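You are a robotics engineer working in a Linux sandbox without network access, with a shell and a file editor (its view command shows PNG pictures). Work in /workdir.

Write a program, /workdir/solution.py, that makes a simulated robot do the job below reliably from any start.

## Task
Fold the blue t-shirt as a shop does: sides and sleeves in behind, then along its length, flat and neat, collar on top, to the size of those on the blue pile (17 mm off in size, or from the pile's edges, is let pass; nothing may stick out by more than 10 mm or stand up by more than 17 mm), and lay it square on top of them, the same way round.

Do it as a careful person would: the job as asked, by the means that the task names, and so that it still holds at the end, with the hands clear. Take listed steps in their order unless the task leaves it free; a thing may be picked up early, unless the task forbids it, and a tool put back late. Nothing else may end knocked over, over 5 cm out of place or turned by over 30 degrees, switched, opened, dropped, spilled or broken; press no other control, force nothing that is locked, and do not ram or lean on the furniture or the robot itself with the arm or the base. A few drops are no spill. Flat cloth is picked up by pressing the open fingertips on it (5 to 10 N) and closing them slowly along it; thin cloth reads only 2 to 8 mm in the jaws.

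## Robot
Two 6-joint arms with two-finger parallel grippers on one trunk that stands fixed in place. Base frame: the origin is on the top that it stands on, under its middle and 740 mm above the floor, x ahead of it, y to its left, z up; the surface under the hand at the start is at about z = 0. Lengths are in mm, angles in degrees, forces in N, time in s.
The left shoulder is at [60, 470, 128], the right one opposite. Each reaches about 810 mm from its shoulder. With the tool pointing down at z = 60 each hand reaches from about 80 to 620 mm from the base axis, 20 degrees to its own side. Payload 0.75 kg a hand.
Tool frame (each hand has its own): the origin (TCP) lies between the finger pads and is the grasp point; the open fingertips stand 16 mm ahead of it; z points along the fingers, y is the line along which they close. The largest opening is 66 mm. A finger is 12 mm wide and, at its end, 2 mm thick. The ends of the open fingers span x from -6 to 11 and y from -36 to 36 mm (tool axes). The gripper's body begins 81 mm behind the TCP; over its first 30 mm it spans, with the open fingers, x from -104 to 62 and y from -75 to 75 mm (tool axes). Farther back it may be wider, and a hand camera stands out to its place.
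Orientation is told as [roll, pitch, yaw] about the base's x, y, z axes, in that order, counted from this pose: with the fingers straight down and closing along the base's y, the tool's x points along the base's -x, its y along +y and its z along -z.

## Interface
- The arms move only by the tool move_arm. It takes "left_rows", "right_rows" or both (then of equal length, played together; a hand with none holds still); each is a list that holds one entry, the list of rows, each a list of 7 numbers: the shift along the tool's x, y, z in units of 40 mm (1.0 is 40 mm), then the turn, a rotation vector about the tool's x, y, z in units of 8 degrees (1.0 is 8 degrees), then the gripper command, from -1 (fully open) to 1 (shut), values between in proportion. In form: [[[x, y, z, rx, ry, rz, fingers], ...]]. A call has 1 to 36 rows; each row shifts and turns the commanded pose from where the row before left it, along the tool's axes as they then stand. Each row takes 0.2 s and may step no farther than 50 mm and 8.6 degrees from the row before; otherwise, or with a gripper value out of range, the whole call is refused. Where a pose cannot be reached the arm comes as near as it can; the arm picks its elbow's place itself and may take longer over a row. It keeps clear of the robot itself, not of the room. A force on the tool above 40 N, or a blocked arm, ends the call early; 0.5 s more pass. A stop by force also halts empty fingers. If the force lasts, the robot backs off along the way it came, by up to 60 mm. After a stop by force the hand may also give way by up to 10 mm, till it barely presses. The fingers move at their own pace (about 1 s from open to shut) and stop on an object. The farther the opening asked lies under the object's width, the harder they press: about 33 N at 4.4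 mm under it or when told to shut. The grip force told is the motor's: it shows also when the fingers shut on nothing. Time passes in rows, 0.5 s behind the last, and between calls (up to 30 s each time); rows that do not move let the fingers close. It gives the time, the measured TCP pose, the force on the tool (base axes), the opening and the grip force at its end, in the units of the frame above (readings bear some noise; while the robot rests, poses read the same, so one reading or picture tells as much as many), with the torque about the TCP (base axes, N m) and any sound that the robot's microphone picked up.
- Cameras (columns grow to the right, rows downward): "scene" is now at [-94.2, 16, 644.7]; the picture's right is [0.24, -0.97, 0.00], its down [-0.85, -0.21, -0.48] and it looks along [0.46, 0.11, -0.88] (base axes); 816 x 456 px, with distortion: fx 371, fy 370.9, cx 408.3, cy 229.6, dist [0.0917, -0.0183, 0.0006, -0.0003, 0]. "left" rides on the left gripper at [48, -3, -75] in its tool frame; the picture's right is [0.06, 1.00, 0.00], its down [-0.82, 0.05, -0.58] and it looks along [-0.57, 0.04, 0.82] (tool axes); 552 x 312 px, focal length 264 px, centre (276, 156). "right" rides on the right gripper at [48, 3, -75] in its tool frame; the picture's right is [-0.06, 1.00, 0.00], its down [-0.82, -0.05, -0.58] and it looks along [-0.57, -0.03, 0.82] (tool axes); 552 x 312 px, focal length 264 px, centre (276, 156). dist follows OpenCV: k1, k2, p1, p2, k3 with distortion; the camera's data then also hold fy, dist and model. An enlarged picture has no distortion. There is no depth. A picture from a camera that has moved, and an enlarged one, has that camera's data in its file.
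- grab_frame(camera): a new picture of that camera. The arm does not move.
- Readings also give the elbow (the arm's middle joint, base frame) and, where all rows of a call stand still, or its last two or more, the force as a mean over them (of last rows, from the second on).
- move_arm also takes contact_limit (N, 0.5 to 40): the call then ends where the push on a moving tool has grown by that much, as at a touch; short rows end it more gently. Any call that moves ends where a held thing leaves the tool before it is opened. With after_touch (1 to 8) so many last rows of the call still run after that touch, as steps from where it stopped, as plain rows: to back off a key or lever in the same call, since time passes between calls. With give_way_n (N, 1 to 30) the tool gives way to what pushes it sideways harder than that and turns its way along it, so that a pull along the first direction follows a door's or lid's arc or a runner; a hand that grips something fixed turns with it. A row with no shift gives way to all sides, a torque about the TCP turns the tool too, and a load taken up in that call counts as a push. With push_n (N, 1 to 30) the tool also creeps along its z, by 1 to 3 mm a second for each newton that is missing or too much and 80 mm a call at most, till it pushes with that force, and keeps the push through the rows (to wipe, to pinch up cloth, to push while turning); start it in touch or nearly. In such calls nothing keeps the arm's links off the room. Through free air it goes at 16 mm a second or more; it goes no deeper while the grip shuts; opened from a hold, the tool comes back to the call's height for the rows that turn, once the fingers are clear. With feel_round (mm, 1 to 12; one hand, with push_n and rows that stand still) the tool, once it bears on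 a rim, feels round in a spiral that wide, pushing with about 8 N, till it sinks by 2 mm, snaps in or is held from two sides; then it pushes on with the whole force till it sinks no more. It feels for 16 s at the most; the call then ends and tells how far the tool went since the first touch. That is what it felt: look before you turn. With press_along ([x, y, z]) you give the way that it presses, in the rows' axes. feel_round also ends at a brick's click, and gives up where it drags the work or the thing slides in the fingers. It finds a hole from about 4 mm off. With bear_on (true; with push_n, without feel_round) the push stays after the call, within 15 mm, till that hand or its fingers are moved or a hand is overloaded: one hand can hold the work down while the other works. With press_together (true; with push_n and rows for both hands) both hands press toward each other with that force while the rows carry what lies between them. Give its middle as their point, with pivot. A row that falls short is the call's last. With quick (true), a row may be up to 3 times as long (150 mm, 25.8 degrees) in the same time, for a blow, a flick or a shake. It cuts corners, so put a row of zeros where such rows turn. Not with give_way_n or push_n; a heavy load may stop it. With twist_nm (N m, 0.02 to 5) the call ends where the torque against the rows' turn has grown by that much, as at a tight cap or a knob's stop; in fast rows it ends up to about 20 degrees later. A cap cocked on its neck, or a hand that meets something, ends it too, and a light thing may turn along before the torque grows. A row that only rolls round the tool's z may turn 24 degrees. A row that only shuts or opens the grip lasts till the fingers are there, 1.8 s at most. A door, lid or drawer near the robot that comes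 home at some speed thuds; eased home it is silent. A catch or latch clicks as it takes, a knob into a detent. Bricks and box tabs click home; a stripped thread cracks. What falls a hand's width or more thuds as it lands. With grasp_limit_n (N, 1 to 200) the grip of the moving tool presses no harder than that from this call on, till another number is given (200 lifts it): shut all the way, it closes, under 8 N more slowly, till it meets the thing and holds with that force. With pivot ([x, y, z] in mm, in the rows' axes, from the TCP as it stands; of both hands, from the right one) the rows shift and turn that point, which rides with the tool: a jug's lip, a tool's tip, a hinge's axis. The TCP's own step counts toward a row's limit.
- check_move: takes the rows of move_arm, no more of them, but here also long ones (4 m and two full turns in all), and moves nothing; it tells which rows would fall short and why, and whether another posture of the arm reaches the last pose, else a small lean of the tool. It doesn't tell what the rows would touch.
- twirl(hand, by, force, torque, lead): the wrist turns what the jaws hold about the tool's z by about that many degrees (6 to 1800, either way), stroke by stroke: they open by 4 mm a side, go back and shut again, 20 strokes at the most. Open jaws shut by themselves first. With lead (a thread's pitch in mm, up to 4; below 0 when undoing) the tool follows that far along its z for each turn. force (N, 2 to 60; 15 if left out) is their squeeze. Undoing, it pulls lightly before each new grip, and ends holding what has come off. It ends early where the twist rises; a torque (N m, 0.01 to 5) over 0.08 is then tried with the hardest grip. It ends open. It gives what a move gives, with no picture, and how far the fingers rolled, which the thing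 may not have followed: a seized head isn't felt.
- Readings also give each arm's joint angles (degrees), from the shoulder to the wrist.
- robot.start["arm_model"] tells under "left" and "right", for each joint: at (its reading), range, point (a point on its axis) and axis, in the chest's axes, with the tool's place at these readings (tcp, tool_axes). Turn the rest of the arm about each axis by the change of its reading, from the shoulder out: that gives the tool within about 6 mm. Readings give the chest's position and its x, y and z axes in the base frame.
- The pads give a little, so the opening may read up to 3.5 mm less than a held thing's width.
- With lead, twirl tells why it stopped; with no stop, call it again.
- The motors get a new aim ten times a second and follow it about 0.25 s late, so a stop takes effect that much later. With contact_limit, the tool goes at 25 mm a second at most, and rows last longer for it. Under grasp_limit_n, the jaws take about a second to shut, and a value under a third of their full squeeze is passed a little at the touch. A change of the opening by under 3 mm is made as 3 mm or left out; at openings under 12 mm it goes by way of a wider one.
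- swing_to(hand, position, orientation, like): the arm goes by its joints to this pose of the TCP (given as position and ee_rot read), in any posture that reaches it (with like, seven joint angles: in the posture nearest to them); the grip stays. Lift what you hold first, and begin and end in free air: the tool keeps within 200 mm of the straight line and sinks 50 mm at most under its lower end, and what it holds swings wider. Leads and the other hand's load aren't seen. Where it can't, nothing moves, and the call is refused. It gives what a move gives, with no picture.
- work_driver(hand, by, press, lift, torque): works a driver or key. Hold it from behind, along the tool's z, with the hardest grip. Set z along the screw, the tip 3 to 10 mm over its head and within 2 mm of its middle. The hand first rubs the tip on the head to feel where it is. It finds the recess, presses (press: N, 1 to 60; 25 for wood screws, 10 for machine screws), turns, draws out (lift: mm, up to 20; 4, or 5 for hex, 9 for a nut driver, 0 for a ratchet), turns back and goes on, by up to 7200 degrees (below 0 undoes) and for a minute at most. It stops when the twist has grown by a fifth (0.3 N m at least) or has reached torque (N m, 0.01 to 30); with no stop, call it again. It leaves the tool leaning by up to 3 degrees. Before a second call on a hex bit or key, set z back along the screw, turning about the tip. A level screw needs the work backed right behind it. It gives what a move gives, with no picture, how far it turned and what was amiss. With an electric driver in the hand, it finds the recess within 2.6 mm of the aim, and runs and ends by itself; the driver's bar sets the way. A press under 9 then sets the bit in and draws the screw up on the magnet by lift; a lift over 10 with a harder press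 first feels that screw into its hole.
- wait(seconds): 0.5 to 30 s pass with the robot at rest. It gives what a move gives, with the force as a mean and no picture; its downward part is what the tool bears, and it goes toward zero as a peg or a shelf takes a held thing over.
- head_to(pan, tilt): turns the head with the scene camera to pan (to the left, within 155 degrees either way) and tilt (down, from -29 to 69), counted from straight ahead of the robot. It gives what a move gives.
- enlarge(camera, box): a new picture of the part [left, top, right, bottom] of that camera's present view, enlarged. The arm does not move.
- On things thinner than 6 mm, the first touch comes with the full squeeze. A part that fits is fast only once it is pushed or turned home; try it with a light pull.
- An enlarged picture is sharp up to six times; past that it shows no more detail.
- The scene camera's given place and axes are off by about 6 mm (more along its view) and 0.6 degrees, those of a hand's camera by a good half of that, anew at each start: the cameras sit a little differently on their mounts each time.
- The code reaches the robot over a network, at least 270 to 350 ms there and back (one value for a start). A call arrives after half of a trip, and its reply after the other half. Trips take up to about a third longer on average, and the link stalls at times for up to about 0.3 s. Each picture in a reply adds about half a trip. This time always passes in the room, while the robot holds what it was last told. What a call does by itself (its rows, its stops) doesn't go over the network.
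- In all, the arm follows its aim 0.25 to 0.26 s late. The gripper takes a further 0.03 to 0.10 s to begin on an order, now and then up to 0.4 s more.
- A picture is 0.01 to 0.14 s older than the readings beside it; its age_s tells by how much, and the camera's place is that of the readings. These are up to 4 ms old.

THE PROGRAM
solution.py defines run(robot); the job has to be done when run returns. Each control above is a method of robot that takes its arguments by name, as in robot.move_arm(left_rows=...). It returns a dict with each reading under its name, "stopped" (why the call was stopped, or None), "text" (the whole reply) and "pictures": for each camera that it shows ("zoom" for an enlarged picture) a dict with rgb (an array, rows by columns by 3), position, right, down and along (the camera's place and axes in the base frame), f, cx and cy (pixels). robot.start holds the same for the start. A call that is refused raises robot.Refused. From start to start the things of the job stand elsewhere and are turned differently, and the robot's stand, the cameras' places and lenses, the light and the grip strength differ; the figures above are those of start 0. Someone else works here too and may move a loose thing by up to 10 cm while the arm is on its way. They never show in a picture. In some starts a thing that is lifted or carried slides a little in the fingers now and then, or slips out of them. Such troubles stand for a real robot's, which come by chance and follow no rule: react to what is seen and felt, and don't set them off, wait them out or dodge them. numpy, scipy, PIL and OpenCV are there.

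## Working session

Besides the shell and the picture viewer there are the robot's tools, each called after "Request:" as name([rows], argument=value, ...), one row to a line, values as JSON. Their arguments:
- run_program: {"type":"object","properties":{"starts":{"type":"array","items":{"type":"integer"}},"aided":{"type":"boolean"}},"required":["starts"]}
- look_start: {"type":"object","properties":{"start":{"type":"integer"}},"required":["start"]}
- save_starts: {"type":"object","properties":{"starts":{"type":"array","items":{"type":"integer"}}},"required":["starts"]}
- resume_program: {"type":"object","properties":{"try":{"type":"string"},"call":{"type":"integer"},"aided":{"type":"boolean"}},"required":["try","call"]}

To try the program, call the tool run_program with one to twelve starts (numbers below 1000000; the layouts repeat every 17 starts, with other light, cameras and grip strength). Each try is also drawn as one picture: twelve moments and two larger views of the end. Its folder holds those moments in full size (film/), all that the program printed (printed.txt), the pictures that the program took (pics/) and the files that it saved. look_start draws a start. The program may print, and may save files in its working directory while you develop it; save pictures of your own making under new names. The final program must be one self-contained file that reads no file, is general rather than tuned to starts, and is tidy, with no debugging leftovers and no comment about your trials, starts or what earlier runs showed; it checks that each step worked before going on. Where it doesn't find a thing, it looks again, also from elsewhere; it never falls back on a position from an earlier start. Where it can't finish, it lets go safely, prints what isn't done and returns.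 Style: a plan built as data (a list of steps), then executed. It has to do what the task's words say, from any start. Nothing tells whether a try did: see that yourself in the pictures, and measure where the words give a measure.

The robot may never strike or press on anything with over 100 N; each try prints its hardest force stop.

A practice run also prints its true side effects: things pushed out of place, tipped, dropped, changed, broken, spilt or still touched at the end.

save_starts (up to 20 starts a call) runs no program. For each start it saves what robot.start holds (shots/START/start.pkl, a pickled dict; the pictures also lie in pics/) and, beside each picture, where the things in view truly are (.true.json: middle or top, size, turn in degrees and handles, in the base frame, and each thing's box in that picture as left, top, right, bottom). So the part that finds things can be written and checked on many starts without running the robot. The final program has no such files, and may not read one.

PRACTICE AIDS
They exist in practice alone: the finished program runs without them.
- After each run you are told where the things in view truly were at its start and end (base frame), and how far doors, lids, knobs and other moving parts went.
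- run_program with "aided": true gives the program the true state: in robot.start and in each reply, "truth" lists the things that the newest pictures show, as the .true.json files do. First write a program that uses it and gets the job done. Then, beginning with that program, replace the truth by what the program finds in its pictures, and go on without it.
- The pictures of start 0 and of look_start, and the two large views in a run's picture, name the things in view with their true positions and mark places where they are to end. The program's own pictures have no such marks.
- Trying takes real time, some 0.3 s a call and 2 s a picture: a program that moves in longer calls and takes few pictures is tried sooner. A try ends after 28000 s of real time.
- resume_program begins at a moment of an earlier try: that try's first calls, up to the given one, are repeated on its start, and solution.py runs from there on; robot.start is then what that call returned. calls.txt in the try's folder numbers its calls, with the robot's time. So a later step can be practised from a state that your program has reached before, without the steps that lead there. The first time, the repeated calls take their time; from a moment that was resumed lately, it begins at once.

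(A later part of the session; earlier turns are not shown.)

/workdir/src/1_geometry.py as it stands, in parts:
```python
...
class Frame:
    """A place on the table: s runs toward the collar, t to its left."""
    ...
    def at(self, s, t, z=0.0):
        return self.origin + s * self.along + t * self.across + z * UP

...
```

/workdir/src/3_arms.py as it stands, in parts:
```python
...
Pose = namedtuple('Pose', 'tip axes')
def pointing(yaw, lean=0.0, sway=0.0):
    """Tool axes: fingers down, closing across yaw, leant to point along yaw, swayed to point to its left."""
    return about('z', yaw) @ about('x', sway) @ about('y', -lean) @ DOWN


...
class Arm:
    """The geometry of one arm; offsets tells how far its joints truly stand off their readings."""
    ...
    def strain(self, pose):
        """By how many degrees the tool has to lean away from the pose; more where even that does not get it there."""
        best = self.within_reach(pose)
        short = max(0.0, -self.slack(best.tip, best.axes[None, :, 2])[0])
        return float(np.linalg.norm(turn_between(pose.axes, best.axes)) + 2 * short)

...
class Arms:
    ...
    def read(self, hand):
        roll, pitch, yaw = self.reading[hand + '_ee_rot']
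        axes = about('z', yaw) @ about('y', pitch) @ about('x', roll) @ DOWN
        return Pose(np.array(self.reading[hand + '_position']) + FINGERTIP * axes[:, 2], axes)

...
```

```bash
cd /workdir; cat > /tmp/n.py <<'EOF'
import sys,numpy as np,time
sys.argv=sys.argv[:1]
exec(open('/workdir/dev/ends.py').read().split("if __name__")[0]); exec(open('/workdir/src/3_arms.py').read())
L=Arm('left'); R=Arm('right')
KEYS=[(116, 160), (76, 136), (42, 124), (24, 94), (-2,65), (-28, 36), (-50, 21)]
def strains(C): return [L.strain(Pose(C.at(s,47,42+z),pointing(C.yaw-90,48))) for s,z in KEYS]+[R.strain(Pose(C.at(s,-33,z),pointing(C.yaw+90,39))) for s,z in((-50,63),(-95,103))]
for P in [(72,-223,18),(75,-234,8),(76,-243,-2),(80,-253,-4),(136,-213,18),(89,-184,-2),(108,-236,-4),(263,-305,-24),(272,-275,-1),(275,-269,-4),(274,-272,-6)]:
    print(P,np.round(strains(Frame(P[:2],P[2]))))
EOF
python3 /tmp/n.py; grep -h -E "!!|STOP" runs/02[49]*/log.txt | cut -c1-200; grep -B1 -A0 -h "!!" runs/02[49]*/log.txt | head -5 | cut -c1-150
```

```text
(72, -223, 18) [ 18.  30.  42.  49.  57.  73. 109.  15.  23.]
(75, -234, 8) [ 9. 20. 30. 37. 48. 60. 87. 21. 31.]
(76, -243, -2) [ 1. 12. 23. 27. 36. 49. 64. 26. 37.]
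(80, -253, -4) [ 0. 10. 19. 26. 35. 46. 60. 28. 38.]
(136, -213, 18) [ 2. 12. 21. 27. 34. 42. 51.  5. 13.]
(89, -184, -2) [ 0.  5. 14. 18. 27. 36. 45. 18. 31.]
(108, -236, -4) [ 0.  2. 10. 15. 24. 32. 41. 20. 29.]
(263, -305, -24) [138.  74.  40.  31.  22.  14.   8.  10.  16.]
(272, -275, -1) [25. 16. 10.  5.  0.  0.  0.  0.  2.]
(275, -269, -4) [28. 17. 11.  5.  0.  0.  0.  0.  3.]
(274, -272, -6) [31. 20. 13.  8.  2.  0.  0.  0.  4.]
76 pinch_fold/gather t=131.5 STOP stopped in row 4 (right hand): the held thing left the tool; the commanded pose is now the measured one
   !! stopped in row 4 (right hand): the held thing left the tool; the commanded pose is now the measured one
69 pinch_fold/gather t=122.2 STOP stopped in row 4 (left hand): the held thing left the tool; the commanded pose is now the measured one
   !! stopped in row 4 (left hand): the held thing left the tool; the commanded pose is now the measured one
71 pinch_fold/gather t=127.0 STOP stopped in row 4 (right hand): the held thing left the tool; the commanded pose is now the measured one
   !! stopped in row 4 (right hand): the held thing left the tool; the commanded pose is now the measured one
76 pinch_fold/gather t=123.3 STOP stopped in row 4 (right hand): the held thing left the tool; the commanded pose is now the measured one
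   !! stopped in row 4 (right hand): the held thing left the tool; the commanded pose is now the measured one
72 pinch_fold/gather t=129.0 STOP stopped in row 4 (right hand): the held thing left the tool; the commanded pose is now the measured one
   !! stopped in row 4 (right hand): the held thing left the tool; the commanded pose is now the measured one
80 pinch_fold/pinch/gather t=144.3 STOP stopped in row 4 (right hand): the held thing left the tool; the commanded pose is now the measured one
   !! stopped in row 4 (right hand): the held thing left the tool; the commanded pose is now the measured one
77 pinch_fold/gather t=136.3 STOP stopped in row 4 (left hand): the held thing left the tool; the commanded pose is now the measured one
   !! stopped in row 4 (left hand): the held thing left the tool; the commanded pose is now the measured one
68 pinch_fold/gather t=128.9 STOP stopped in row 4 (left hand): the held thing left the tool; the commanded pose is now the measured one
   !! stopped in row 4 (left hand): the held thing left the tool; the commanded pose is now the measured one
77 pinch_fold/gather t=132.7 STOP stopped in row 4 (left hand): the held thing left the tool; the commanded pose is now the measured one
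   !! stopped in row 4 (left hand): the held thing left the tool; the commanded pose is now the measured one
94 pinch_fold/gather t=164.1 STOP stopped in row 4 (left hand): the held thing left the tool; the commanded pose is now the measured one
   !! stopped in row 4 (left hand): the held thing left the tool; the commanded pose is now the measured one
80 pinch_fold/gather t=141.5 STOP stopped in row 4 (left hand): the held thing left the tool; the commanded pose is now the measured one
   !! stopped in row 4 (left hand): the held thing left the tool; the commanded pose is now the measured one
70 pinch_fold/gather t=125.6 STOP stopped in row 4 (left hand): the held thing left the tool; the commanded pose is now the measured one
   !! stopped in row 4 (left hand): the held thing left the tool; the commanded pose is now the measured one
78 pinch_fold/gather t=137.4 STOP stopped in row 4 (left hand): the held thing left the tool; the commanded pose is now the measured one
   !! stopped in row 4 (left hand): the held thing left the tool; the commanded pose is now the measured one
86 pinch_fold/pinch/gather t=153.1 STOP stopped in row 4 (left hand): the held thing left the tool; the commanded pose is now the measured one
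   !! stopped in row 4 (left hand): the held thing left the tool; the commanded pose is now the measured one
78 pinch_fold/gather t=138.1 STOP stopped in row 4 (left hand): the held thing left the tool; the commanded pose is now the measured one
   !! stopped in row 4 (left hand): the held thing left the tool; the commanded pose is now the measured one
96 pinch_fold/gather t=167.5 STOP stopped in row 4 (right hand): the held thing left the tool; the commanded pose is now the measured one
   !! stopped in row 4 (right hand): the held thing left the tool; the commanded pose is now the measured one
74 pinch_fold/gather t=131.4 STOP stopped in row 4 (left hand): the held thing left the tool; the commanded pose is now the measured one
   !! stopped in row 4 (left hand): the held thing left the tool; the commanded pose is now the measured one
74 pinch_fold/gather t=130.1 STOP stopped in row 4 (right hand): the held thing left the tool; the commanded pose is now the measured one
   !! stopped in row 4 (right hand): the held thing left the tool; the commanded pose is now the measured one
75 pinch_fold/gather t=131.1 STOP stopped in row 4 (left hand): the held thing left the tool; the commanded pose is now the measured one
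   !! stopped in row 4 (left hand): the held thing left the tool; the commanded pose is now the measured one
83 pinch_fold/pinch/gather t=145.8 STOP stopped in row 4 (right hand): the held thing left the tool; the commanded pose is now the measured one
   !! stopped in row 4 (right hand): the held thing left the tool; the commanded pose is now the measured one
   r aim=[339.6, 63.4, 22.6] lag=[0.3, 4.7, -11.8] F=[-3.4, -4.1, 1.2] w=11.2 r=[-1.1, -41.8, 86.5]
   !! stopped in row 4 (right hand): the held thing left the tool; the commanded pose is now the measured one
--
   r aim=[341.4, 54.4, 22.0] lag=[0.1, 4.2, -10.3] F=[-4.6, -4.0, 1.7] w=11.1 r=[1.1, -40.2, 89.5]
   !! stopped in row 4 (left hand): the held thing left the tool; the commanded pose is now the measured one
```

```bash
cd /workdir; ls; cat build.sh; wc -l src/*; cat src/5_steps.py
```

```text
build.sh
dev
pics
runs
shots
solution.py
src
start0
# build.sh            -> final program;   build.sh dev [TRY STEP] -> with logging (and resuming before STEP of TRY)
cat src/1_geometry.py src/2_vision.py src/3_arms.py src/4_job.py src/5_steps.py > solution.py
[ -n "$1" ] && cat src/9_dev.py >> solution.py
[ -n "$2" ] && python3 - $2 $3 <<'PY'
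import sys,pickle,base64
st=pickle.load(open(f'/workdir/runs/{sys.argv[1]}/states.pkl','rb'))[sys.argv[2]]
open('/workdir/solution.py','a').write(f"\nRESUME = ({sys.argv[2]!r}, {base64.b64encode(pickle.dumps(st))!r})\n"); print('call',st['call'])
PY
[ -n "$1" ] && [ -f src/try.py ] && cat src/try.py >> solution.py
true
  101 src/1_geometry.py
  200 src/2_vision.py
  232 src/3_arms.py
  125 src/4_job.py
  257 src/5_steps.py
   68 src/9_dev.py
   18 src/try.py
 1001 total


# ---------------------------------------------------------------- the job

HEAD_POSES = [(0, 64), (-14, 60), (14, 60), (0, 52)]
PILE_TOP = 42.0

# The sides are folded here. The left hand holds the collar end of the shirt's right fold, the right hand its hem end.
WORK = Frame((125, 12), 0)
STATION = {'left': 399.0, 'right': 24.0}
WIDTH = {'left': 176.0, 'right': 162.0}
GRIP_TO_FOLD = 16.0
# Ways of the left and the right hand as (t, z): the shirt is hung up, and its far side laid down under its middle.
HANG_UP = [((56, 220), (56, 220)), ((-14, 366), (-14, 366)), ((-20, 366), (-48, 366))]
LAY_UNDER = [((10, 336), (-18, 336)), ((88, 258), (60, 258)), ((191, 173), (161, 157))]

# The fold across is gathered into a ridge that takes up RIDGE of cloth on either side, the sleeves' corners too.
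TOP_HALF, RIDGE = 228.0, 60.0
LEAN = {'left': 48.0, 'right': 39.0}
SPREAD = 41.0
# The ridge's way over the pile as (s, height): the loose ends touch down at the far edge and are drawn straight.
LAY_DOWN = np.array([(116, 160), (76, 136), (42, 124), (24, 94), (-28, 36), (-52, 21)], float)
MOST_STRAIN, NUDGE_LIMIT = 44.0, 40.0


class Job(Worker):
    """The steps; each raises Trouble unless it has worked."""

    def __init__(self, robot):
        super().__init__(robot)
        self.shirt = self.shirt_patch = self.pile = self.pile_patch = self.home = self.strip = None
        self.station, self.grip_axes, self.offset = {}, {}, {}

    def survey(self):
        self.park()
        for pan, tilt in HEAD_POSES:
            patches = self.turn_head(pan, tilt).patches()
            if len(patches) >= 2:
                self.shirt, miss = fit_open_shirt(patches[0])
                self.pile = Frame(patches[1].centre, 0)
                if miss < 9:
                    return
        raise Trouble('no open shirt is seen beside a pile')

    def measure_shirt(self):
        self.shirt_patch = self.find(self.shirt.at(230, 0), self.shirt, (-30, 480), (-290, 290), 2, 1.5)
        self.shirt, miss = fit_open_shirt(self.shirt_patch)
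        require(miss < 7, 'the shirt does not lie open where it was seen')

    def measure_pile(self):
        for _ in range(3):
            last = self.pile
            self.pile_patch = self.find(last.origin, Frame(last.origin, 0), (-200, 180), (-180, 200), PILE_TOP - 10)
            require(len(self.pile_patch.print) > 500, 'the print on the pile is not seen')
            top = Panel(self.pile_patch, collar_bearing(self.pile_patch))
            self.pile = top.frame.moved(top.length / 2, 3)
            if np.linalg.norm(self.pile.origin - last.origin) < 30:
                break
        require(200 < top.length < 245 and 165 < top.width < 200, 'the pile is not seen whole')

    def tune(self):
        """Finds how far the arms and the scene camera truly stand off their readings."""
        self.fix = np.zeros(6)
        self.measure_shirt()
        self.fix = scene_fix(Picture(self.zoom), self.shirt_patch, self.shirt, 2)
        self.measure_shirt()
        outline = Outline(self.shirt_patch.corners)
        seen = [view for hand in HANDS for view in self.sightings(hand, self.shirt, outline)]
        require(not self.has_moved(self.shirt_patch), 'the shirt was moved')
        require(len(seen) >= 10, "the hands' cameras see too little of the shirt")
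        arms, frame, share = calibrate(seen, outline, 2)
        require(share > 0.7, "the cameras do not agree on the shirt's outline")
        self.arms.use(arms)
        given, fixed = Picture(self.scene), Picture(self.scene, self.fix)
        self.fix = np.r_[(frame.at(*fixed.position) - given.position) @ given.axes,
                         turn_between(given.axes, about('z', frame.yaw) @ fixed.axes)]

    def pinch_side(self):
        self.measure_shirt()
        arm, shirt = self.arms.arm, self.shirt
        spot = {hand: shirt.at(STATION[hand], SIDE[hand] - WIDTH[hand] / 2, 2) for hand in HANDS}
        grips = {'left': arm['left'].pinch_pose(spot['left'], shirt.yaw, 0),
                 'right': arm['right'].pinch_pose(spot['right'], shirt.yaw + 180, 15)}
        self.arms.travel({'left': [Pose(shirt.at(404, 60, 170), pointing(shirt.yaw))],
                          'right': [Pose(np.array([260.0, -80, 190]), pointing(120))]}, 45, 42)
        self.hover(grips, 42)
        require(not self.has_moved(self.shirt_patch), 'the shirt was moved')
        spots = self.pinch(grips, 42, 6, 2.0)
        self.station = {'left': shirt.local(spots['left'])[0] - 4, 'right': shirt.local(spots['right'])[0]}
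        self.grip_axes = {hand: about('z', WORK.yaw - shirt.yaw) @ grips[hand].axes for hand in HANDS}

    def carry_side(self, way, step=30.0, within=3.0):
        self.carry({hand: [Pose(WORK.at(self.station[hand], *key[i]), self.grip_axes[hand]) for key in way]
                    for i, hand in enumerate(HANDS)}, step, within)

    def far_fold(self):
        """Where the fold opposite each hand lies."""
        patches = self.look(WORK, (-30, 480), (-40, 260), 5).patches(4000)
        edge = WORK.local(np.vstack([np.empty((0, 2))] + [patch.edge[patch.free] for patch in patches]))
        edge = edge[(edge[:, 1] > 110) & (edge[:, 0] > 30) & (edge[:, 0] < 390)]
        require(len(edge) > 40, 'the far fold is not seen')
        slope, offset = line_through(*edge.T)
        return offset + slope * np.array([STATION[hand] for hand in HANDS])

    def fold_sides(self):
        """Lays the hanging shirt down over its own sides, and rolls it back to mend its width."""
        self.carry_side(HANG_UP, 35, 6)
        self.carry_side(LAY_UNDER)
        self.carry_side([[(12, 12)] * 2], 25)
        fold = self.far_fold()
        near = np.array([WORK.local(self.arms.pose(hand).tip)[1] for hand in HANDS])
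        excess = fold - near + GRIP_TO_FOLD - [WIDTH[hand] for hand in HANDS]
        if abs(excess.mean()) >= 3:
            excess = np.clip((excess + excess.mean()) / 2, -10, 20)
            self.carry_side([np.c_[fold - 20, fold - near - 12], np.c_[fold + excess, fold - near + 8 - excess]], 30, 4)
            self.carry_side([np.c_[near + 2 * excess, (12, 12)]], 25)
        self.release(HANDS, 22)
        self.park()

    def measure_strip(self):
        middle = WORK.moved(0, 88)
        for span in (190, 300):
            self.strip = Panel(self.find(middle.at(225, 0), middle, (-60, 500), (-span, span), 4), middle.yaw)
            if 420 < self.strip.length < 470 and 145 < self.strip.width < 200:
                return
        raise Trouble('the shirt does not lie in a strip as wide as the pile')

    def strain(self, pile, s, height):
        return self.arms.arm['left'].strain(self.ridge_pose('left', pile.moved(0, 7), s, PILE_TOP + height))

    def nudge_pile(self):
        """Pushes the pile a little to the left if its far edge lies out of the left arm's reach."""
        self.measure_pile()
        self.home = self.home or self.pile
        for _ in range(3):
            pile = self.pile
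            room = NUDGE_LIMIT - np.linalg.norm(pile.origin - self.home.origin)
            print('PILE', r1(pile.origin[:2]), round(pile.yaw), round(self.strain(pile, *LAY_DOWN[0])), round(room))
            if self.strain(pile, *LAY_DOWN[0]) < 36 or room < 5:
                break
            push = min(room / 0.8, 32)
            way = [Pose(pile.at(88, t - 104, z), pointing(pile.yaw + 90, 15))
                   for t, z in ((-30, 140), (-30, 40), (-30, 10), (push, 10))]
            self.arms.travel({'right': way[:1]}, 45, 0)
            for pose in way[1:]:
                self.arms.follow({'right': [pose]}, 10, 3)
            self.arms.travel({'right': [way[2], way[0]]}, 20)
            self.park(['right'])
            self.measure_pile()
        require(self.strain(self.pile, *LAY_DOWN[0]) < 60, 'the pile lies out of reach')

    def pinch_fold(self):
        """Gathers the cloth twice, so that the ridge is tall and holds all layers."""
        self.measure_strip()
        arms, strip = self.arms, self.strip.frame
        fold = min(self.strip.length, 447) - TOP_HALF
        grips = {hand: arms.arm[hand].pinch_pose(strip.at(fold, SIDE[hand] * (SPREAD + 1), 8), strip.yaw - 90 * SIDE[hand],
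                                                 LEAN[hand]) for hand in HANDS}
        self.hover(grips, 66)
        require(not self.has_moved(self.strip.patch), 'the shirt was moved')
        spots = self.gather(grips, 66, 6, 12)
        drift = np.mean([(arms.aim[hand].tip - spots[hand]) @ strip.along for hand in HANDS]) * strip.along
        grips = {hand: shifted(grip, drift) for hand, grip in grips.items()}
        arms.follow({hand: [raised(grip, 32)] for hand, grip in grips.items()}, 12, 10)
        arms.set_gap(HANDS, 66)
        arms.take_stock(HANDS)
        held = {hand: strip.local(spot - drift) for hand, spot in self.pinch(grips, 66, 8, 4.0).items()}
        self.offset = {hand: held[hand][1] + 6 * SIDE[hand] for hand in HANDS}
        self.shortfall = np.mean([held[hand][0] for hand in HANDS]) - fold
        self.fold = fold + self.shortfall

    def ridge_pose(self, hand, frame, s, z):
        t = self.offset.get(hand, SPREAD * SIDE[hand])
        return Pose(frame.at(s, t, z), pointing(frame.yaw - 90 * SIDE[hand], LEAN[hand]))

    def carry_ridge(self, hands, frame, way, step=30.0, within=4.0):
        self.carry({hand: [self.ridge_pose(hand, frame.moved(0, t), s, z) for s, t, z in way] for hand in hands}, step, within)

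    def plan_lay(self):
        """The ridge's way as (s, t, z), and the last place on it to which the left hand can go along."""
        keys = np.arange(len(LAY_DOWN))
        s, height = (np.interp(np.arange(0, keys[-1] + 0.01, 0.25), keys, column) for column in LAY_DOWN.T)
        s += self.shortfall
        last = max([0] + [i for i in range(len(s)) if self.strain(self.pile, s[i], height[i]) <= MOST_STRAIN])
        # Drawn by the right hand alone, the collar end strays to the right.
        lead = min(10.0, 0.4 * (s[last] - s[-1]))
        return np.c_[s, 7 + np.interp(s, (s[-1], 20), (0, lead)), PILE_TOP + height], last

    def bring_to_pile(self):
        for _ in range(3):
            self.carry_ridge(HANDS, self.strip.frame, [(self.fold, 0, 245)], 30, 6)
            self.measure_pile()
            self.carry_ridge(HANDS, self.pile, [self.plan_lay()[0][0] + 35 * UP])
            if not self.has_moved(self.pile_patch):
                return
        raise Trouble('the pile keeps moving')

    def lay_down(self):
        """Both hands draw the ridge back as far as the left one can; the right one wipes it over."""
        way, last = self.plan_lay()
        self.carry_ridge(HANDS, self.pile, way[:last + 1], 22, 3)
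        self.release(['left'], 34, [30 * UP - 60 * self.arms.aim['left'].axes[:, 2]])
        self.park(['left'])
        self.carry_ridge(['right'], self.pile, way[last:], 15, 3)
        self.release(['right'], 30, [z * UP - s * self.pile.along for s, z in ((12, 15), (45, 40), (45, 80))])
        self.park(['right'])

    def pat(self):
        arms, pile = self.arms, self.pile
        yaw = pile.yaw + (180 if pile.origin[0] < 175 else 0)
        spots = [pile.at(s, t * (-1) ** row, PILE_TOP + 5) for row, s in enumerate((-95, -52, -9, 34, 77)) for t in (-45, 45)]
        poses = [arms.arm['right'].pinch_pose(spot, yaw, 0) for spot in spots]
        arms.travel({'right': [raised(poses[0], 120), raised(poses[0], 60)]}, 45, 50)
        track = [arms.aim['right']]
        for pose in poses:
            last, over = track[-1], raised(pose, 60)
            rows = int(max(np.linalg.norm(over.tip - last.tip) / 40, np.linalg.norm(turn_between(last.axes, over.axes)) / 6)) + 1
            track += [between(last, over, (row + 1) / rows) for row in range(rows)]
            track += [raised(pose, height) for height in (60, 30, 12, 0, 0, 30, 60)]
        arms.play({'right': [(pose, 50) for pose in track[1:]]})
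        self.park(['right'])

    def inspect(self):
        self.look(self.pile, (-170, 230), (-170, 170), 55)


Step = namedtuple('Step', 'goal action restart')

PLAN = [
    Step('find the shirt and the pile', Job.survey, Job.survey),
    Step('tune arms and cameras on the open shirt', Job.tune, Job.survey),
    Step('measure the pile', Job.measure_pile, Job.survey),
    Step("pinch the line of the shirt's right fold", Job.pinch_side, Job.survey),
    Step('fold sides and sleeves in behind', Job.fold_sides, Job.survey),
    Step('bring the pile within reach of both arms', Job.nudge_pile, Job.nudge_pile),
    Step('pinch the line of the fold across', Job.pinch_fold, Job.pinch_fold),
    Step('lift it and bring it to the pile', Job.bring_to_pile, Job.pinch_fold),
    Step('lay it on the pile, collar on top', Job.lay_down, None),
    Step('pat it flat', Job.pat, Job.pat),
    Step('see that it lies square and neat', Job.inspect, None),
]


def run(robot):
    job, index, restarts = Job(robot), 0, 4
    while index < len(PLAN):
        step = PLAN[index]
        try:
            step.action(job)
            index += 1
        except (Trouble, robot.Refused) as trouble:
            print(f'Could not {step.goal}: {trouble}.')
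            job.let_go()
            if step.restart is None or restarts == 0:
                print('Not done: ' + '; '.join(left.goal for left in PLAN[index:]) + '.')
                return
            index, restarts = [other.action for other in PLAN].index(step.restart), restarts - 1
```

```bash
cd /workdir; cat src/try.py; cat src/4_job.py
```

```text
def again(self):
    top = lambda: [t for t in self.robot.grab_frame(camera='scene')['truth'] if t['name'] == 'blue t-shirt'][0]['top_z']
    a = top(); Job.pat(self); b = top()
    arms, pile = self.arms, self.pile
    yaw = pile.yaw + (180 if pile.origin[0] < 175 else 0)
    spots = [pile.at(s, t * (-1) ** row, PILE_TOP + 3) for row, s in enumerate((55, 12, -31, -74, -98)) for t in (-55, 0, 55)]
    poses = [arms.arm['right'].pinch_pose(spot, yaw, 0) for spot in spots]
    arms.travel({'right': [raised(poses[0], 120), raised(poses[0], 60)]}, 45, 28)
    track = [arms.aim['right']]
    for pose in poses:
        last, over = track[-1], raised(pose, 60)
        rows = int(max(np.linalg.norm(over.tip - last.tip) / 40, np.linalg.norm(turn_between(last.axes, over.axes)) / 6)) + 1
        track += [between(last, over, (row + 1) / rows) for row in range(rows)]
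        track += [raised(pose, height) for height in (60, 30, 12, 0, 0, 30, 60)]
    arms.play({'right': [(pose, 28) for pose in track[1:]]})
    self.park(['right']); print('top', a, b, top())
again.__name__ = 'pat'
PLAN = [Step(s.goal, again, None) if s.action.__name__ == 'pat' else s for s in PLAN]


# ---------------------------------------------------------------- skills

TABLE = (-140, 670), (-520, 560)

# Where a hand's camera looks at the open shirt from: s, t, turn, lean, sway, distance.
VIEWS = [(170, -60, -60, 10, -20, 150), (330, -70, -20, -20, 15, 260), (330, 70, 30, 20, 20, 140),
         (170, 70, 65, -10, -15, 270), (250, 0, 50, 25, -25, 200), (300, 0, 0, 0, 0, 290),
         (200, 0, -35, 25, 25, 230), (330, 0, -65, -5, 0, 130)]


class Worker:
    """Seeing, and handling cloth."""

    def __init__(self, robot):
        self.robot, self.arms = robot, Arms(robot)
        self.scene, self.zoom, self.fix = None, None, np.zeros(6)
        self.holding = set()

    def turn_head(self, pan, tilt):
        self.robot.head_to(pan=pan, tilt=tilt)
        self.scene = self.robot.grab_frame(camera='scene')['pictures']['scene']
        return TopView(Picture(self.scene, self.fix), BASE, *TABLE, 2, 2)

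    def look(self, frame, span_s, span_t, z, cell=1.0):
        """A new, enlarged view of a part of the top."""
        corners = Picture(self.scene).project(np.array([frame.at(s, t, z) for s in span_s for t in span_t]))
        size = self.scene['rgb'].shape[1::-1]
        box = np.r_[np.clip(corners.min(0) - 8, 0, size), np.clip(corners.max(0) + 8, 0, size)]
        self.zoom = self.robot.enlarge(camera='scene', box=[int(v) for v in box])['pictures']['zoom']
        return TopView(Picture(self.zoom, self.fix), frame, span_s, span_t, z, cell)

    def find(self, place, *window):
        """The piece of blue cloth nearest to a place, in a new view."""
        patches = self.look(*window).patches()
        require(patches, 'no blue cloth is seen where it should be')
        return min(patches, key=lambda patch: np.linalg.norm(patch.centre - place[:2]))

    def has_moved(self, patch):
        view = self.look(*patch.window)
        return (view.wood & patch.inside).sum() * view.cell ** 2 > 900

    def park(self, hands=HANDS):
        aim = self.arms.aim
        self.arms.travel({hand: [raised(aim[hand], max(0, 140 - aim[hand].tip[2])),
                                 Pose(np.array([340.0, 440 * SIDE[hand], 220]), pointing(-90 * SIDE[hand]))]
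                          for hand in hands}, 45)

    def sightings(self, hand, shirt, outline):
        seen = []
        for s, t, turn, lean, sway, distance in VIEWS:
            spot = shirt.at(s, t)
            axes = pointing(bearing(spot - SHOULDER[hand]) + turn, lean, sway)
            tip = np.maximum(spot - axes @ (-0.35, 0, 0.94) * distance, (150, -1000, 110))
            self.arms.travel({hand: [Pose(tip, axes)]}, 45)
            picture = Picture(self.robot.grab_frame(camera=hand)['pictures'][hand])
            seen.append(sighting(hand, self.arms.read(hand), picture, outline, 2))
        self.arms.take_stock([hand])
        self.park([hand])
        return [view for view in seen if view]

    def hover(self, grips, gap):
        self.arms.travel({hand: [raised(grip, 110), raised(grip, 40)] for hand, grip in grips.items()}, 45, gap)
        self.arms.take_stock(grips)

    def press(self, grips, gap, force):
        """Presses the open fingertips on what lies under them; gives the setting that keeps up the push."""
        arms = self.arms
        arms.follow({hand: [raised(grip, 10)] for hand, grip in grips.items()}, 10, 3)
        down = np.mean([-grip.axes[2] for grip in grips.values()], axis=0)
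        push = dict(push_n=force, press_along=[float(v) for v in down / np.linalg.norm(down)])
        for rows in (9, 4, 4, 4):
            before = {hand: arms.pose(hand).tip[2] for hand in grips}
            arms.play({hand: [(arms.aim[hand], gap)] * rows for hand in grips}, **push)
            if all(before[hand] - arms.pose(hand).tip[2] < 0.8 for hand in grips):
                break
        return push

    def gather(self, grips, gap, force, to):
        """Closes the pressing fingertips along the cloth; gives where they stood on it."""
        arms = self.arms
        push = self.press(grips, gap, force)
        spots = {hand: arms.pose(hand).tip for hand in grips}
        gaps = np.linspace(gap, to, int((gap - to) / 15) + 2)[1:]
        arms.play({hand: [(arms.aim[hand], width) for width in gaps] for hand in grips}, **push)
        if to == 0:
            arms.set_gap(grips, 0, grasp_limit_n=24)
        arms.take_stock(grips)
        return spots

    def pinch(self, grips, gap, force, thickness):
        """Pinches up the cloth, anew with a hand that got less than thickness; gives where the hands hold it."""
        arms, grips, spots = self.arms, dict(grips), {}
        for extra, aside in ((0, 5), (2, -10), (4, 0)):
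            self.holding |= set(grips)
            spots.update(self.gather(grips, gap, force + extra, 0))
            grips = {hand: shifted(grip, aside * grip.axes[:, 0] * LEVEL)
                     for hand, grip in grips.items() if arms.opening(hand) < thickness}
            if not grips:
                return spots
            self.release(grips, 20)
            arms.travel({hand: [raised(grip, 40)] for hand, grip in grips.items()}, 10, gap)
            arms.take_stock(grips)
        raise Trouble('the fingers do not get hold of the cloth')

    def carry(self, paths, step=30.0, within=3.0):
        self.arms.follow(paths, step, within)
        require(all(self.arms.opening(hand) > 1.2 for hand in self.holding), 'the cloth has slipped out of the fingers')

    def release(self, hands, gap, ways=(50 * UP,)):
        arms = self.arms
        arms.set_gap(hands, gap)
        self.holding -= set(hands)
        arms.travel({hand: [shifted(arms.aim[hand], way) for way in ways] for hand in hands}, 20)
        arms.take_stock(hands)

    def let_go(self):
        """Sets down whatever the hands hold and takes them out of the way."""
        arms = self.arms
        arms.take_stock(HANDS)
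        if self.holding:
            arms.travel({hand: [raised(arms.aim[hand], min(0, 70 - arms.aim[hand].tip[2]))] for hand in self.holding}, 20)
            self.release(list(self.holding), 40)
        self.park()
```

```bash
cd /workdir; cat src/1_geometry.py src/2_vision.py
```

```text
from collections import namedtuple

import cv2
import numpy as np
from scipy.spatial import cKDTree

UP = np.array([0.0, 0.0, 1.0])
LEVEL = np.array([1.0, 1.0, 0.0])


class Trouble(Exception):
    """A step has not worked."""


def require(condition, trouble):
    if not condition:
        raise Trouble(trouble)


# ---------------------------------------------------------------- geometry

def rotation(degrees):
    return cv2.Rodrigues(np.radians(np.asarray(degrees, float)))[0]


def about(axis, degrees):
    return rotation(np.eye(3)['xyz'.index(axis)] * degrees)


def turn_between(a, b):
    """The rotation vector, in a's own axes, that takes axes a to axes b."""
    return np.degrees(cv2.Rodrigues(a.T @ b)[0].ravel())


def heading(angle):
    return np.array([np.cos(np.radians(angle)), np.sin(np.radians(angle)), 0.0])


def bearing(vector):
    return float(np.degrees(np.arctan2(vector[1], vector[0])))


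def wrap(angle):
    return (angle + 180) % 360 - 180


class Frame:
    """A place on the table: s runs toward the collar, t to its left."""

    def __init__(self, origin, yaw):
        self.origin = np.array([origin[0], origin[1], 0.0])
        self.yaw = float(wrap(yaw))
        self.along, self.across = heading(yaw), heading(yaw + 90)

    def at(self, s, t, z=0.0):
        return self.origin + s * self.along + t * self.across + z * UP

    def local(self, points):
        return (np.asarray(points)[..., :2] - self.origin[:2]) @ np.array([self.along[:2], self.across[:2]]).T

    def moved(self, s=0.0, t=0.0, turn=0.0):
        return Frame(self.at(s, t), self.yaw + turn)


BASE = Frame((0, 0), 0)


class Outline:
    """A closed polygon that tells how far points lie off it."""

    def __init__(self, corners):
        points, normals = [], []
        for a, b in zip(corners, np.roll(corners, -1, axis=0)):
            length = max(np.linalg.norm(b - a), 1e-6)
            count = int(length / 2) + 1
            points.append(a + (np.arange(count)[:, None] + 0.5) / count * (b - a))
            normals.append(np.tile([a[1] - b[1], b[0] - a[0]], (count, 1)) / length)
        self.points, self.normals = np.vstack(points), np.vstack(normals)
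        self.tree = cKDTree(self.points)

    def distance(self, points):
        return self.tree.query(points)[0]

    def fit(self, place, spread, noise=1.0, rounds=12, worth=40):
        """The numbers x, each about spread in size, for which the points place(x) lie on the outline.

        All the points together count as much as worth independent ones."""
        spread = np.asarray(spread, float)
        x = np.zeros(len(spread))
        for tolerance in np.geomspace(20, 2, rounds):
            points = place(x * spread)
            distance, nearest = self.tree.query(points)
            normal = self.normals[nearest]
            weight = 1 / noise / np.hypot(1, distance / noise / tolerance) ** 2
            miss = ((points - self.points[nearest]) * normal).sum(1) * weight
            slope = np.array([((place((x + 0.01 * e) * spread) - points) * normal).sum(1) * weight / 0.01
                              for e in np.eye(len(x))])
            share = min(1.0, worth / len(points))
            x -= np.linalg.solve(share * slope @ slope.T + np.eye(len(x)), share * slope @ miss + x)
        return x * spread


# ---------------------------------------------------------------- vision

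HALF_SHIRT = [(0, 167), (262, 167), (248, 204), (338, 258), (397, 165), (417, 120), (436, 68), (450, 54), (438, 30)]
SHIRT = np.array(HALF_SHIRT + [(434, 0)] + [(s, -t) for s, t in HALF_SHIRT[::-1]], float)


class Picture:
    """A picture with its camera; fix shifts and turns the camera, in its own axes."""

    def __init__(self, data, fix=np.zeros(6)):
        self.data, self.rgb = data, np.ascontiguousarray(data['rgb'])
        axes = np.array([data['right'], data['down'], data['along']], float).T
        self.position = np.asarray(data['position'], float) + axes @ fix[:3]
        self.axes = axes @ rotation(fix[3:])
        self.focal = np.array([data['f'], data.get('fy') or data['f']], float)
        self.centre = np.array([data['cx'], data['cy']], float)

    def project(self, points):
        ray = (points - self.position) @ self.axes
        flat = ray[..., :2] / np.maximum(ray[..., 2:], 1e-3)
        if self.data.get('dist') is not None:
            k1, k2 = self.data['dist'][:2]
            r2 = np.minimum((flat ** 2).sum(-1, keepdims=True), 4.0)
            flat = flat * (1 + r2 * (k1 + r2 * k2))
        return self.centre + self.focal * flat

    def rays(self, pixels):
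        """For a picture without distortion."""
        return np.c_[(pixels - self.centre) / self.focal, np.ones(len(pixels))] @ self.axes.T


def meet_plane(position, rays, z):
    return position[:2] + rays[:, :2] * (z - position[2]) / np.minimum(rays[:, 2:], -1e-3)


def grown(mask, pixels):
    size = 2 * max(1, int(round(pixels))) + 1
    return cv2.dilate(mask.astype(np.uint8), np.ones((size, size), np.uint8)) > 0


def smooth(rgb, blur):
    return cv2.GaussianBlur(rgb.astype(np.float32), (0, 0), blur)


def blueness(rgb):
    return (rgb[..., 2] - rgb[..., 0]) / (rgb[..., 2] + rgb[..., 0] + 20)


def colours(rgb, blur=0.8):
    """Masks of blue cloth, of the cream print on it and of the wooden top."""
    rgb = smooth(rgb, blur)
    red, green, tint = rgb[..., 0], rgb[..., 1], blueness(rgb)
    deep = ~grown(tint < 0.1, 1)
    cloth = (tint > -0.08) & grown(deep, 3)
    wood = (tint < -0.2) & (green < 0.75 * red)
    level = np.median(green[deep]) if deep.any() else 255
    return cloth, (red > 1.25 * level) & (green > 0.85 * red), wood


class TopView:
    """A picture redrawn as seen from straight above a level plane; rows run along s, columns along t."""

    def __init__(self, picture, frame, span_s, span_t, z, cell):
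        self.frame, self.cell, self.window = frame, cell, (frame, span_s, span_t, z, cell)
        self.s, self.t = np.arange(*span_s, cell), np.arange(*span_t, cell)
        pixels = picture.project(frame.at(self.s[:, None, None], self.t[None, :, None], z))
        self.rgb = cv2.remap(picture.rgb, pixels.astype(np.float32), None, cv2.INTER_LINEAR)
        self.cloth, self.print, self.wood = colours(self.rgb)

    def points(self, rows, cols):
        return self.frame.at(self.s[0] + self.cell * rows[:, None], self.t[0] + self.cell * cols[:, None])[:, :2]

    def patches(self, least=12000):
        """The pieces of blue cloth, largest first."""
        mask = self.cloth | (self.print & grown(self.cloth, 12 / self.cell))
        mask = ~grown(~grown(mask, 1), 1)
        contours = cv2.findContours(mask.astype(np.uint8), cv2.RETR_EXTERNAL, cv2.CHAIN_APPROX_NONE)[0]
        found = [Patch(self, c) for c in contours if cv2.contourArea(c) * self.cell ** 2 > least]
        return sorted(found, key=lambda patch: -patch.area)


class Patch:
    """A piece of blue cloth: its points, those of its print, and its edge (free where wood lies beside it)."""

    def __init__(self, view, contour):
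        mask = cv2.drawContours(np.zeros(view.cloth.shape, np.uint8), [contour], -1, 1, -1) > 0
        cols, rows = contour[:, 0].T
        self.window, self.inside = view.window, ~grown(~mask, 4 / view.cell)
        self.area = mask.sum() * view.cell ** 2
        self.body = view.points(*np.nonzero(mask))
        self.print = view.points(*np.nonzero(mask & view.print))
        self.centre = self.body.mean(0)
        self.edge = view.points(rows, cols)
        self.free = grown(view.wood, 6 / view.cell)[rows, cols]
        cols, rows = cv2.approxPolyDP(contour, 1.0, True)[:, 0].T
        self.corners = view.points(rows, cols)


def fit_shape(points, shape, frame, rounds=12):
    """Moves frame till the points lie on shape; gives it and the mean miss."""
    middle = shape.points.mean(0)

    def moved(x):
        return frame.moved(*(middle + x[:2]), x[2]).moved(*-middle)

    found = moved(shape.fit(lambda x: moved(x).local(points), (60, 60, 20), rounds=rounds))
    return found, float(np.minimum(shape.distance(found.local(points)), 30).mean())


def fit_open_shirt(patch):
    shape, points = Outline(SHIRT), patch.edge[patch.free]
    tries = [fit_shape(points[::10], shape, Frame(patch.centre, yaw).moved(-227), 8) for yaw in range(0, 360, 30)]
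    return fit_shape(points[::3], shape, min(tries, key=lambda fit: fit[1])[0])


def scene_fix(picture, patch, frame, z):
    """The shift and turn of the scene camera that give the open shirt its true shape."""
    edge = patch.edge[patch.free][::3]
    rays = (np.c_[edge, np.full(len(edge), z)] - picture.position) @ picture.axes

    def place(fix):
        fixed = Picture(picture.data, fix)
        return frame.local(meet_plane(fixed.position, rays @ fixed.axes.T, z))

    return Outline(SHIRT).fit(place, (5, 5, 9, 0.6, 0.6, 0.6), noise=0.7)


def cloth_edge(rgb):
    """The places in a picture, finer than a pixel, where blue cloth meets the wooden top."""
    cloth, _, wood = colours(rgb, 1.0)
    level, near = blueness(smooth(rgb, 1.0)) + 0.03, (grown(wood, 3) & grown(cloth, 2))[:-1, :-1]
    found = []
    for step, beside in (((0, 1), level[1:, :-1]), ((1, 0), level[:-1, 1:])):
        rows, cols = np.nonzero(near & (level[:-1, :-1] * beside < 0))
        share = level[rows, cols] / (level[rows, cols] - beside[rows, cols])
        found.append(np.c_[cols, rows] + np.outer(share, step))
    return np.vstack(found)


class Panel:
    """A shirt with its sides folded in. Its frame lies at the middle of the end without the collar."""

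    def __init__(self, patch, yaw):
        self.patch = patch
        frame = Frame(patch.centre, yaw)
        for _ in range(3):
            s, left, right = self.sides(frame)
            slope, offset = line_through(s, (left + right) / 2)
            frame = frame.moved(0, offset, np.degrees(np.arctan(slope)))
        edge = frame.local(patch.edge)
        near = edge[(edge[:, 0] < 0) & (abs(edge[:, 1]) < 0.35 * np.median(left - right))]
        self.skew, start = line_through(near[:, 1], near[:, 0])
        self.frame = frame.moved(start)
        self.edge = self.frame.local(patch.edge)
        self.length = self.edge[:, 0].max()
        s, left, right = self.sides(self.frame)
        self.taper, self.base_width = line_through(s, left - right)
        self.width = self.width_at(self.length / 2)
        self.sticks_out = float((abs(self.edge[:, 1]) - self.width_at(self.edge[:, 0]) / 2).max())

    def sides(self, frame):
        edge = frame.local(self.patch.edge)
        stations = np.arange(edge[:, 0].min() + 25, edge[:, 0].max() - 40, 6.0)
        cuts = [edge[abs(edge[:, 0] - s) < 3, 1] for s in stations]
        return stations, np.array([cut.max() for cut in cuts]), np.array([cut.min() for cut in cuts])

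    def width_at(self, s):
        return self.base_width + self.taper * s

    def corner(self, side, back, inset):
        """The point that lies inset from a side (+1 is left) and back from the collar end."""
        beside = self.edge[abs(self.edge[:, 0] - (self.length - 25 - back)) < 20, 1]
        t = side * (np.median(side * beside[side * beside > 30]) - inset)
        return self.edge[abs(self.edge[:, 1] - t) < 2, 0].max() - back, t


def line_through(x, y):
    """Slope and offset of a line that ignores stray points."""
    weight = np.ones(len(x))
    for _ in range(6):
        slope, offset = np.polyfit(x, y, 1, w=weight)
        weight = 1 / np.hypot(1, (y - slope * x - offset) / 2)
    return float(slope), float(offset)


def collar_bearing(patch):
    """The way from the lettering to the top of the picture printed on a shirt."""
    spread = patch.print - patch.print.mean(0)
    yaws = np.arange(0, 180, 2)
    cells = set(map(tuple, np.round(spread / 4).astype(int)))
    mirrored = []
    for yaw in yaws:
        across = heading(yaw + 90)[:2]
        image = spread[::7] - 2 * np.outer(spread[::7] @ across, across)
        mirrored.append(sum(cell in cells for cell in map(tuple, np.round(image / 4).astype(int))))
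    yaw = yaws[np.argmax(mirrored)]
    s, t = Frame((0, 0), yaw).local(spread).T
    return float(yaw if s[abs(t) > 0.65 * abs(t).max()].mean() < 0 else yaw - 180)
```

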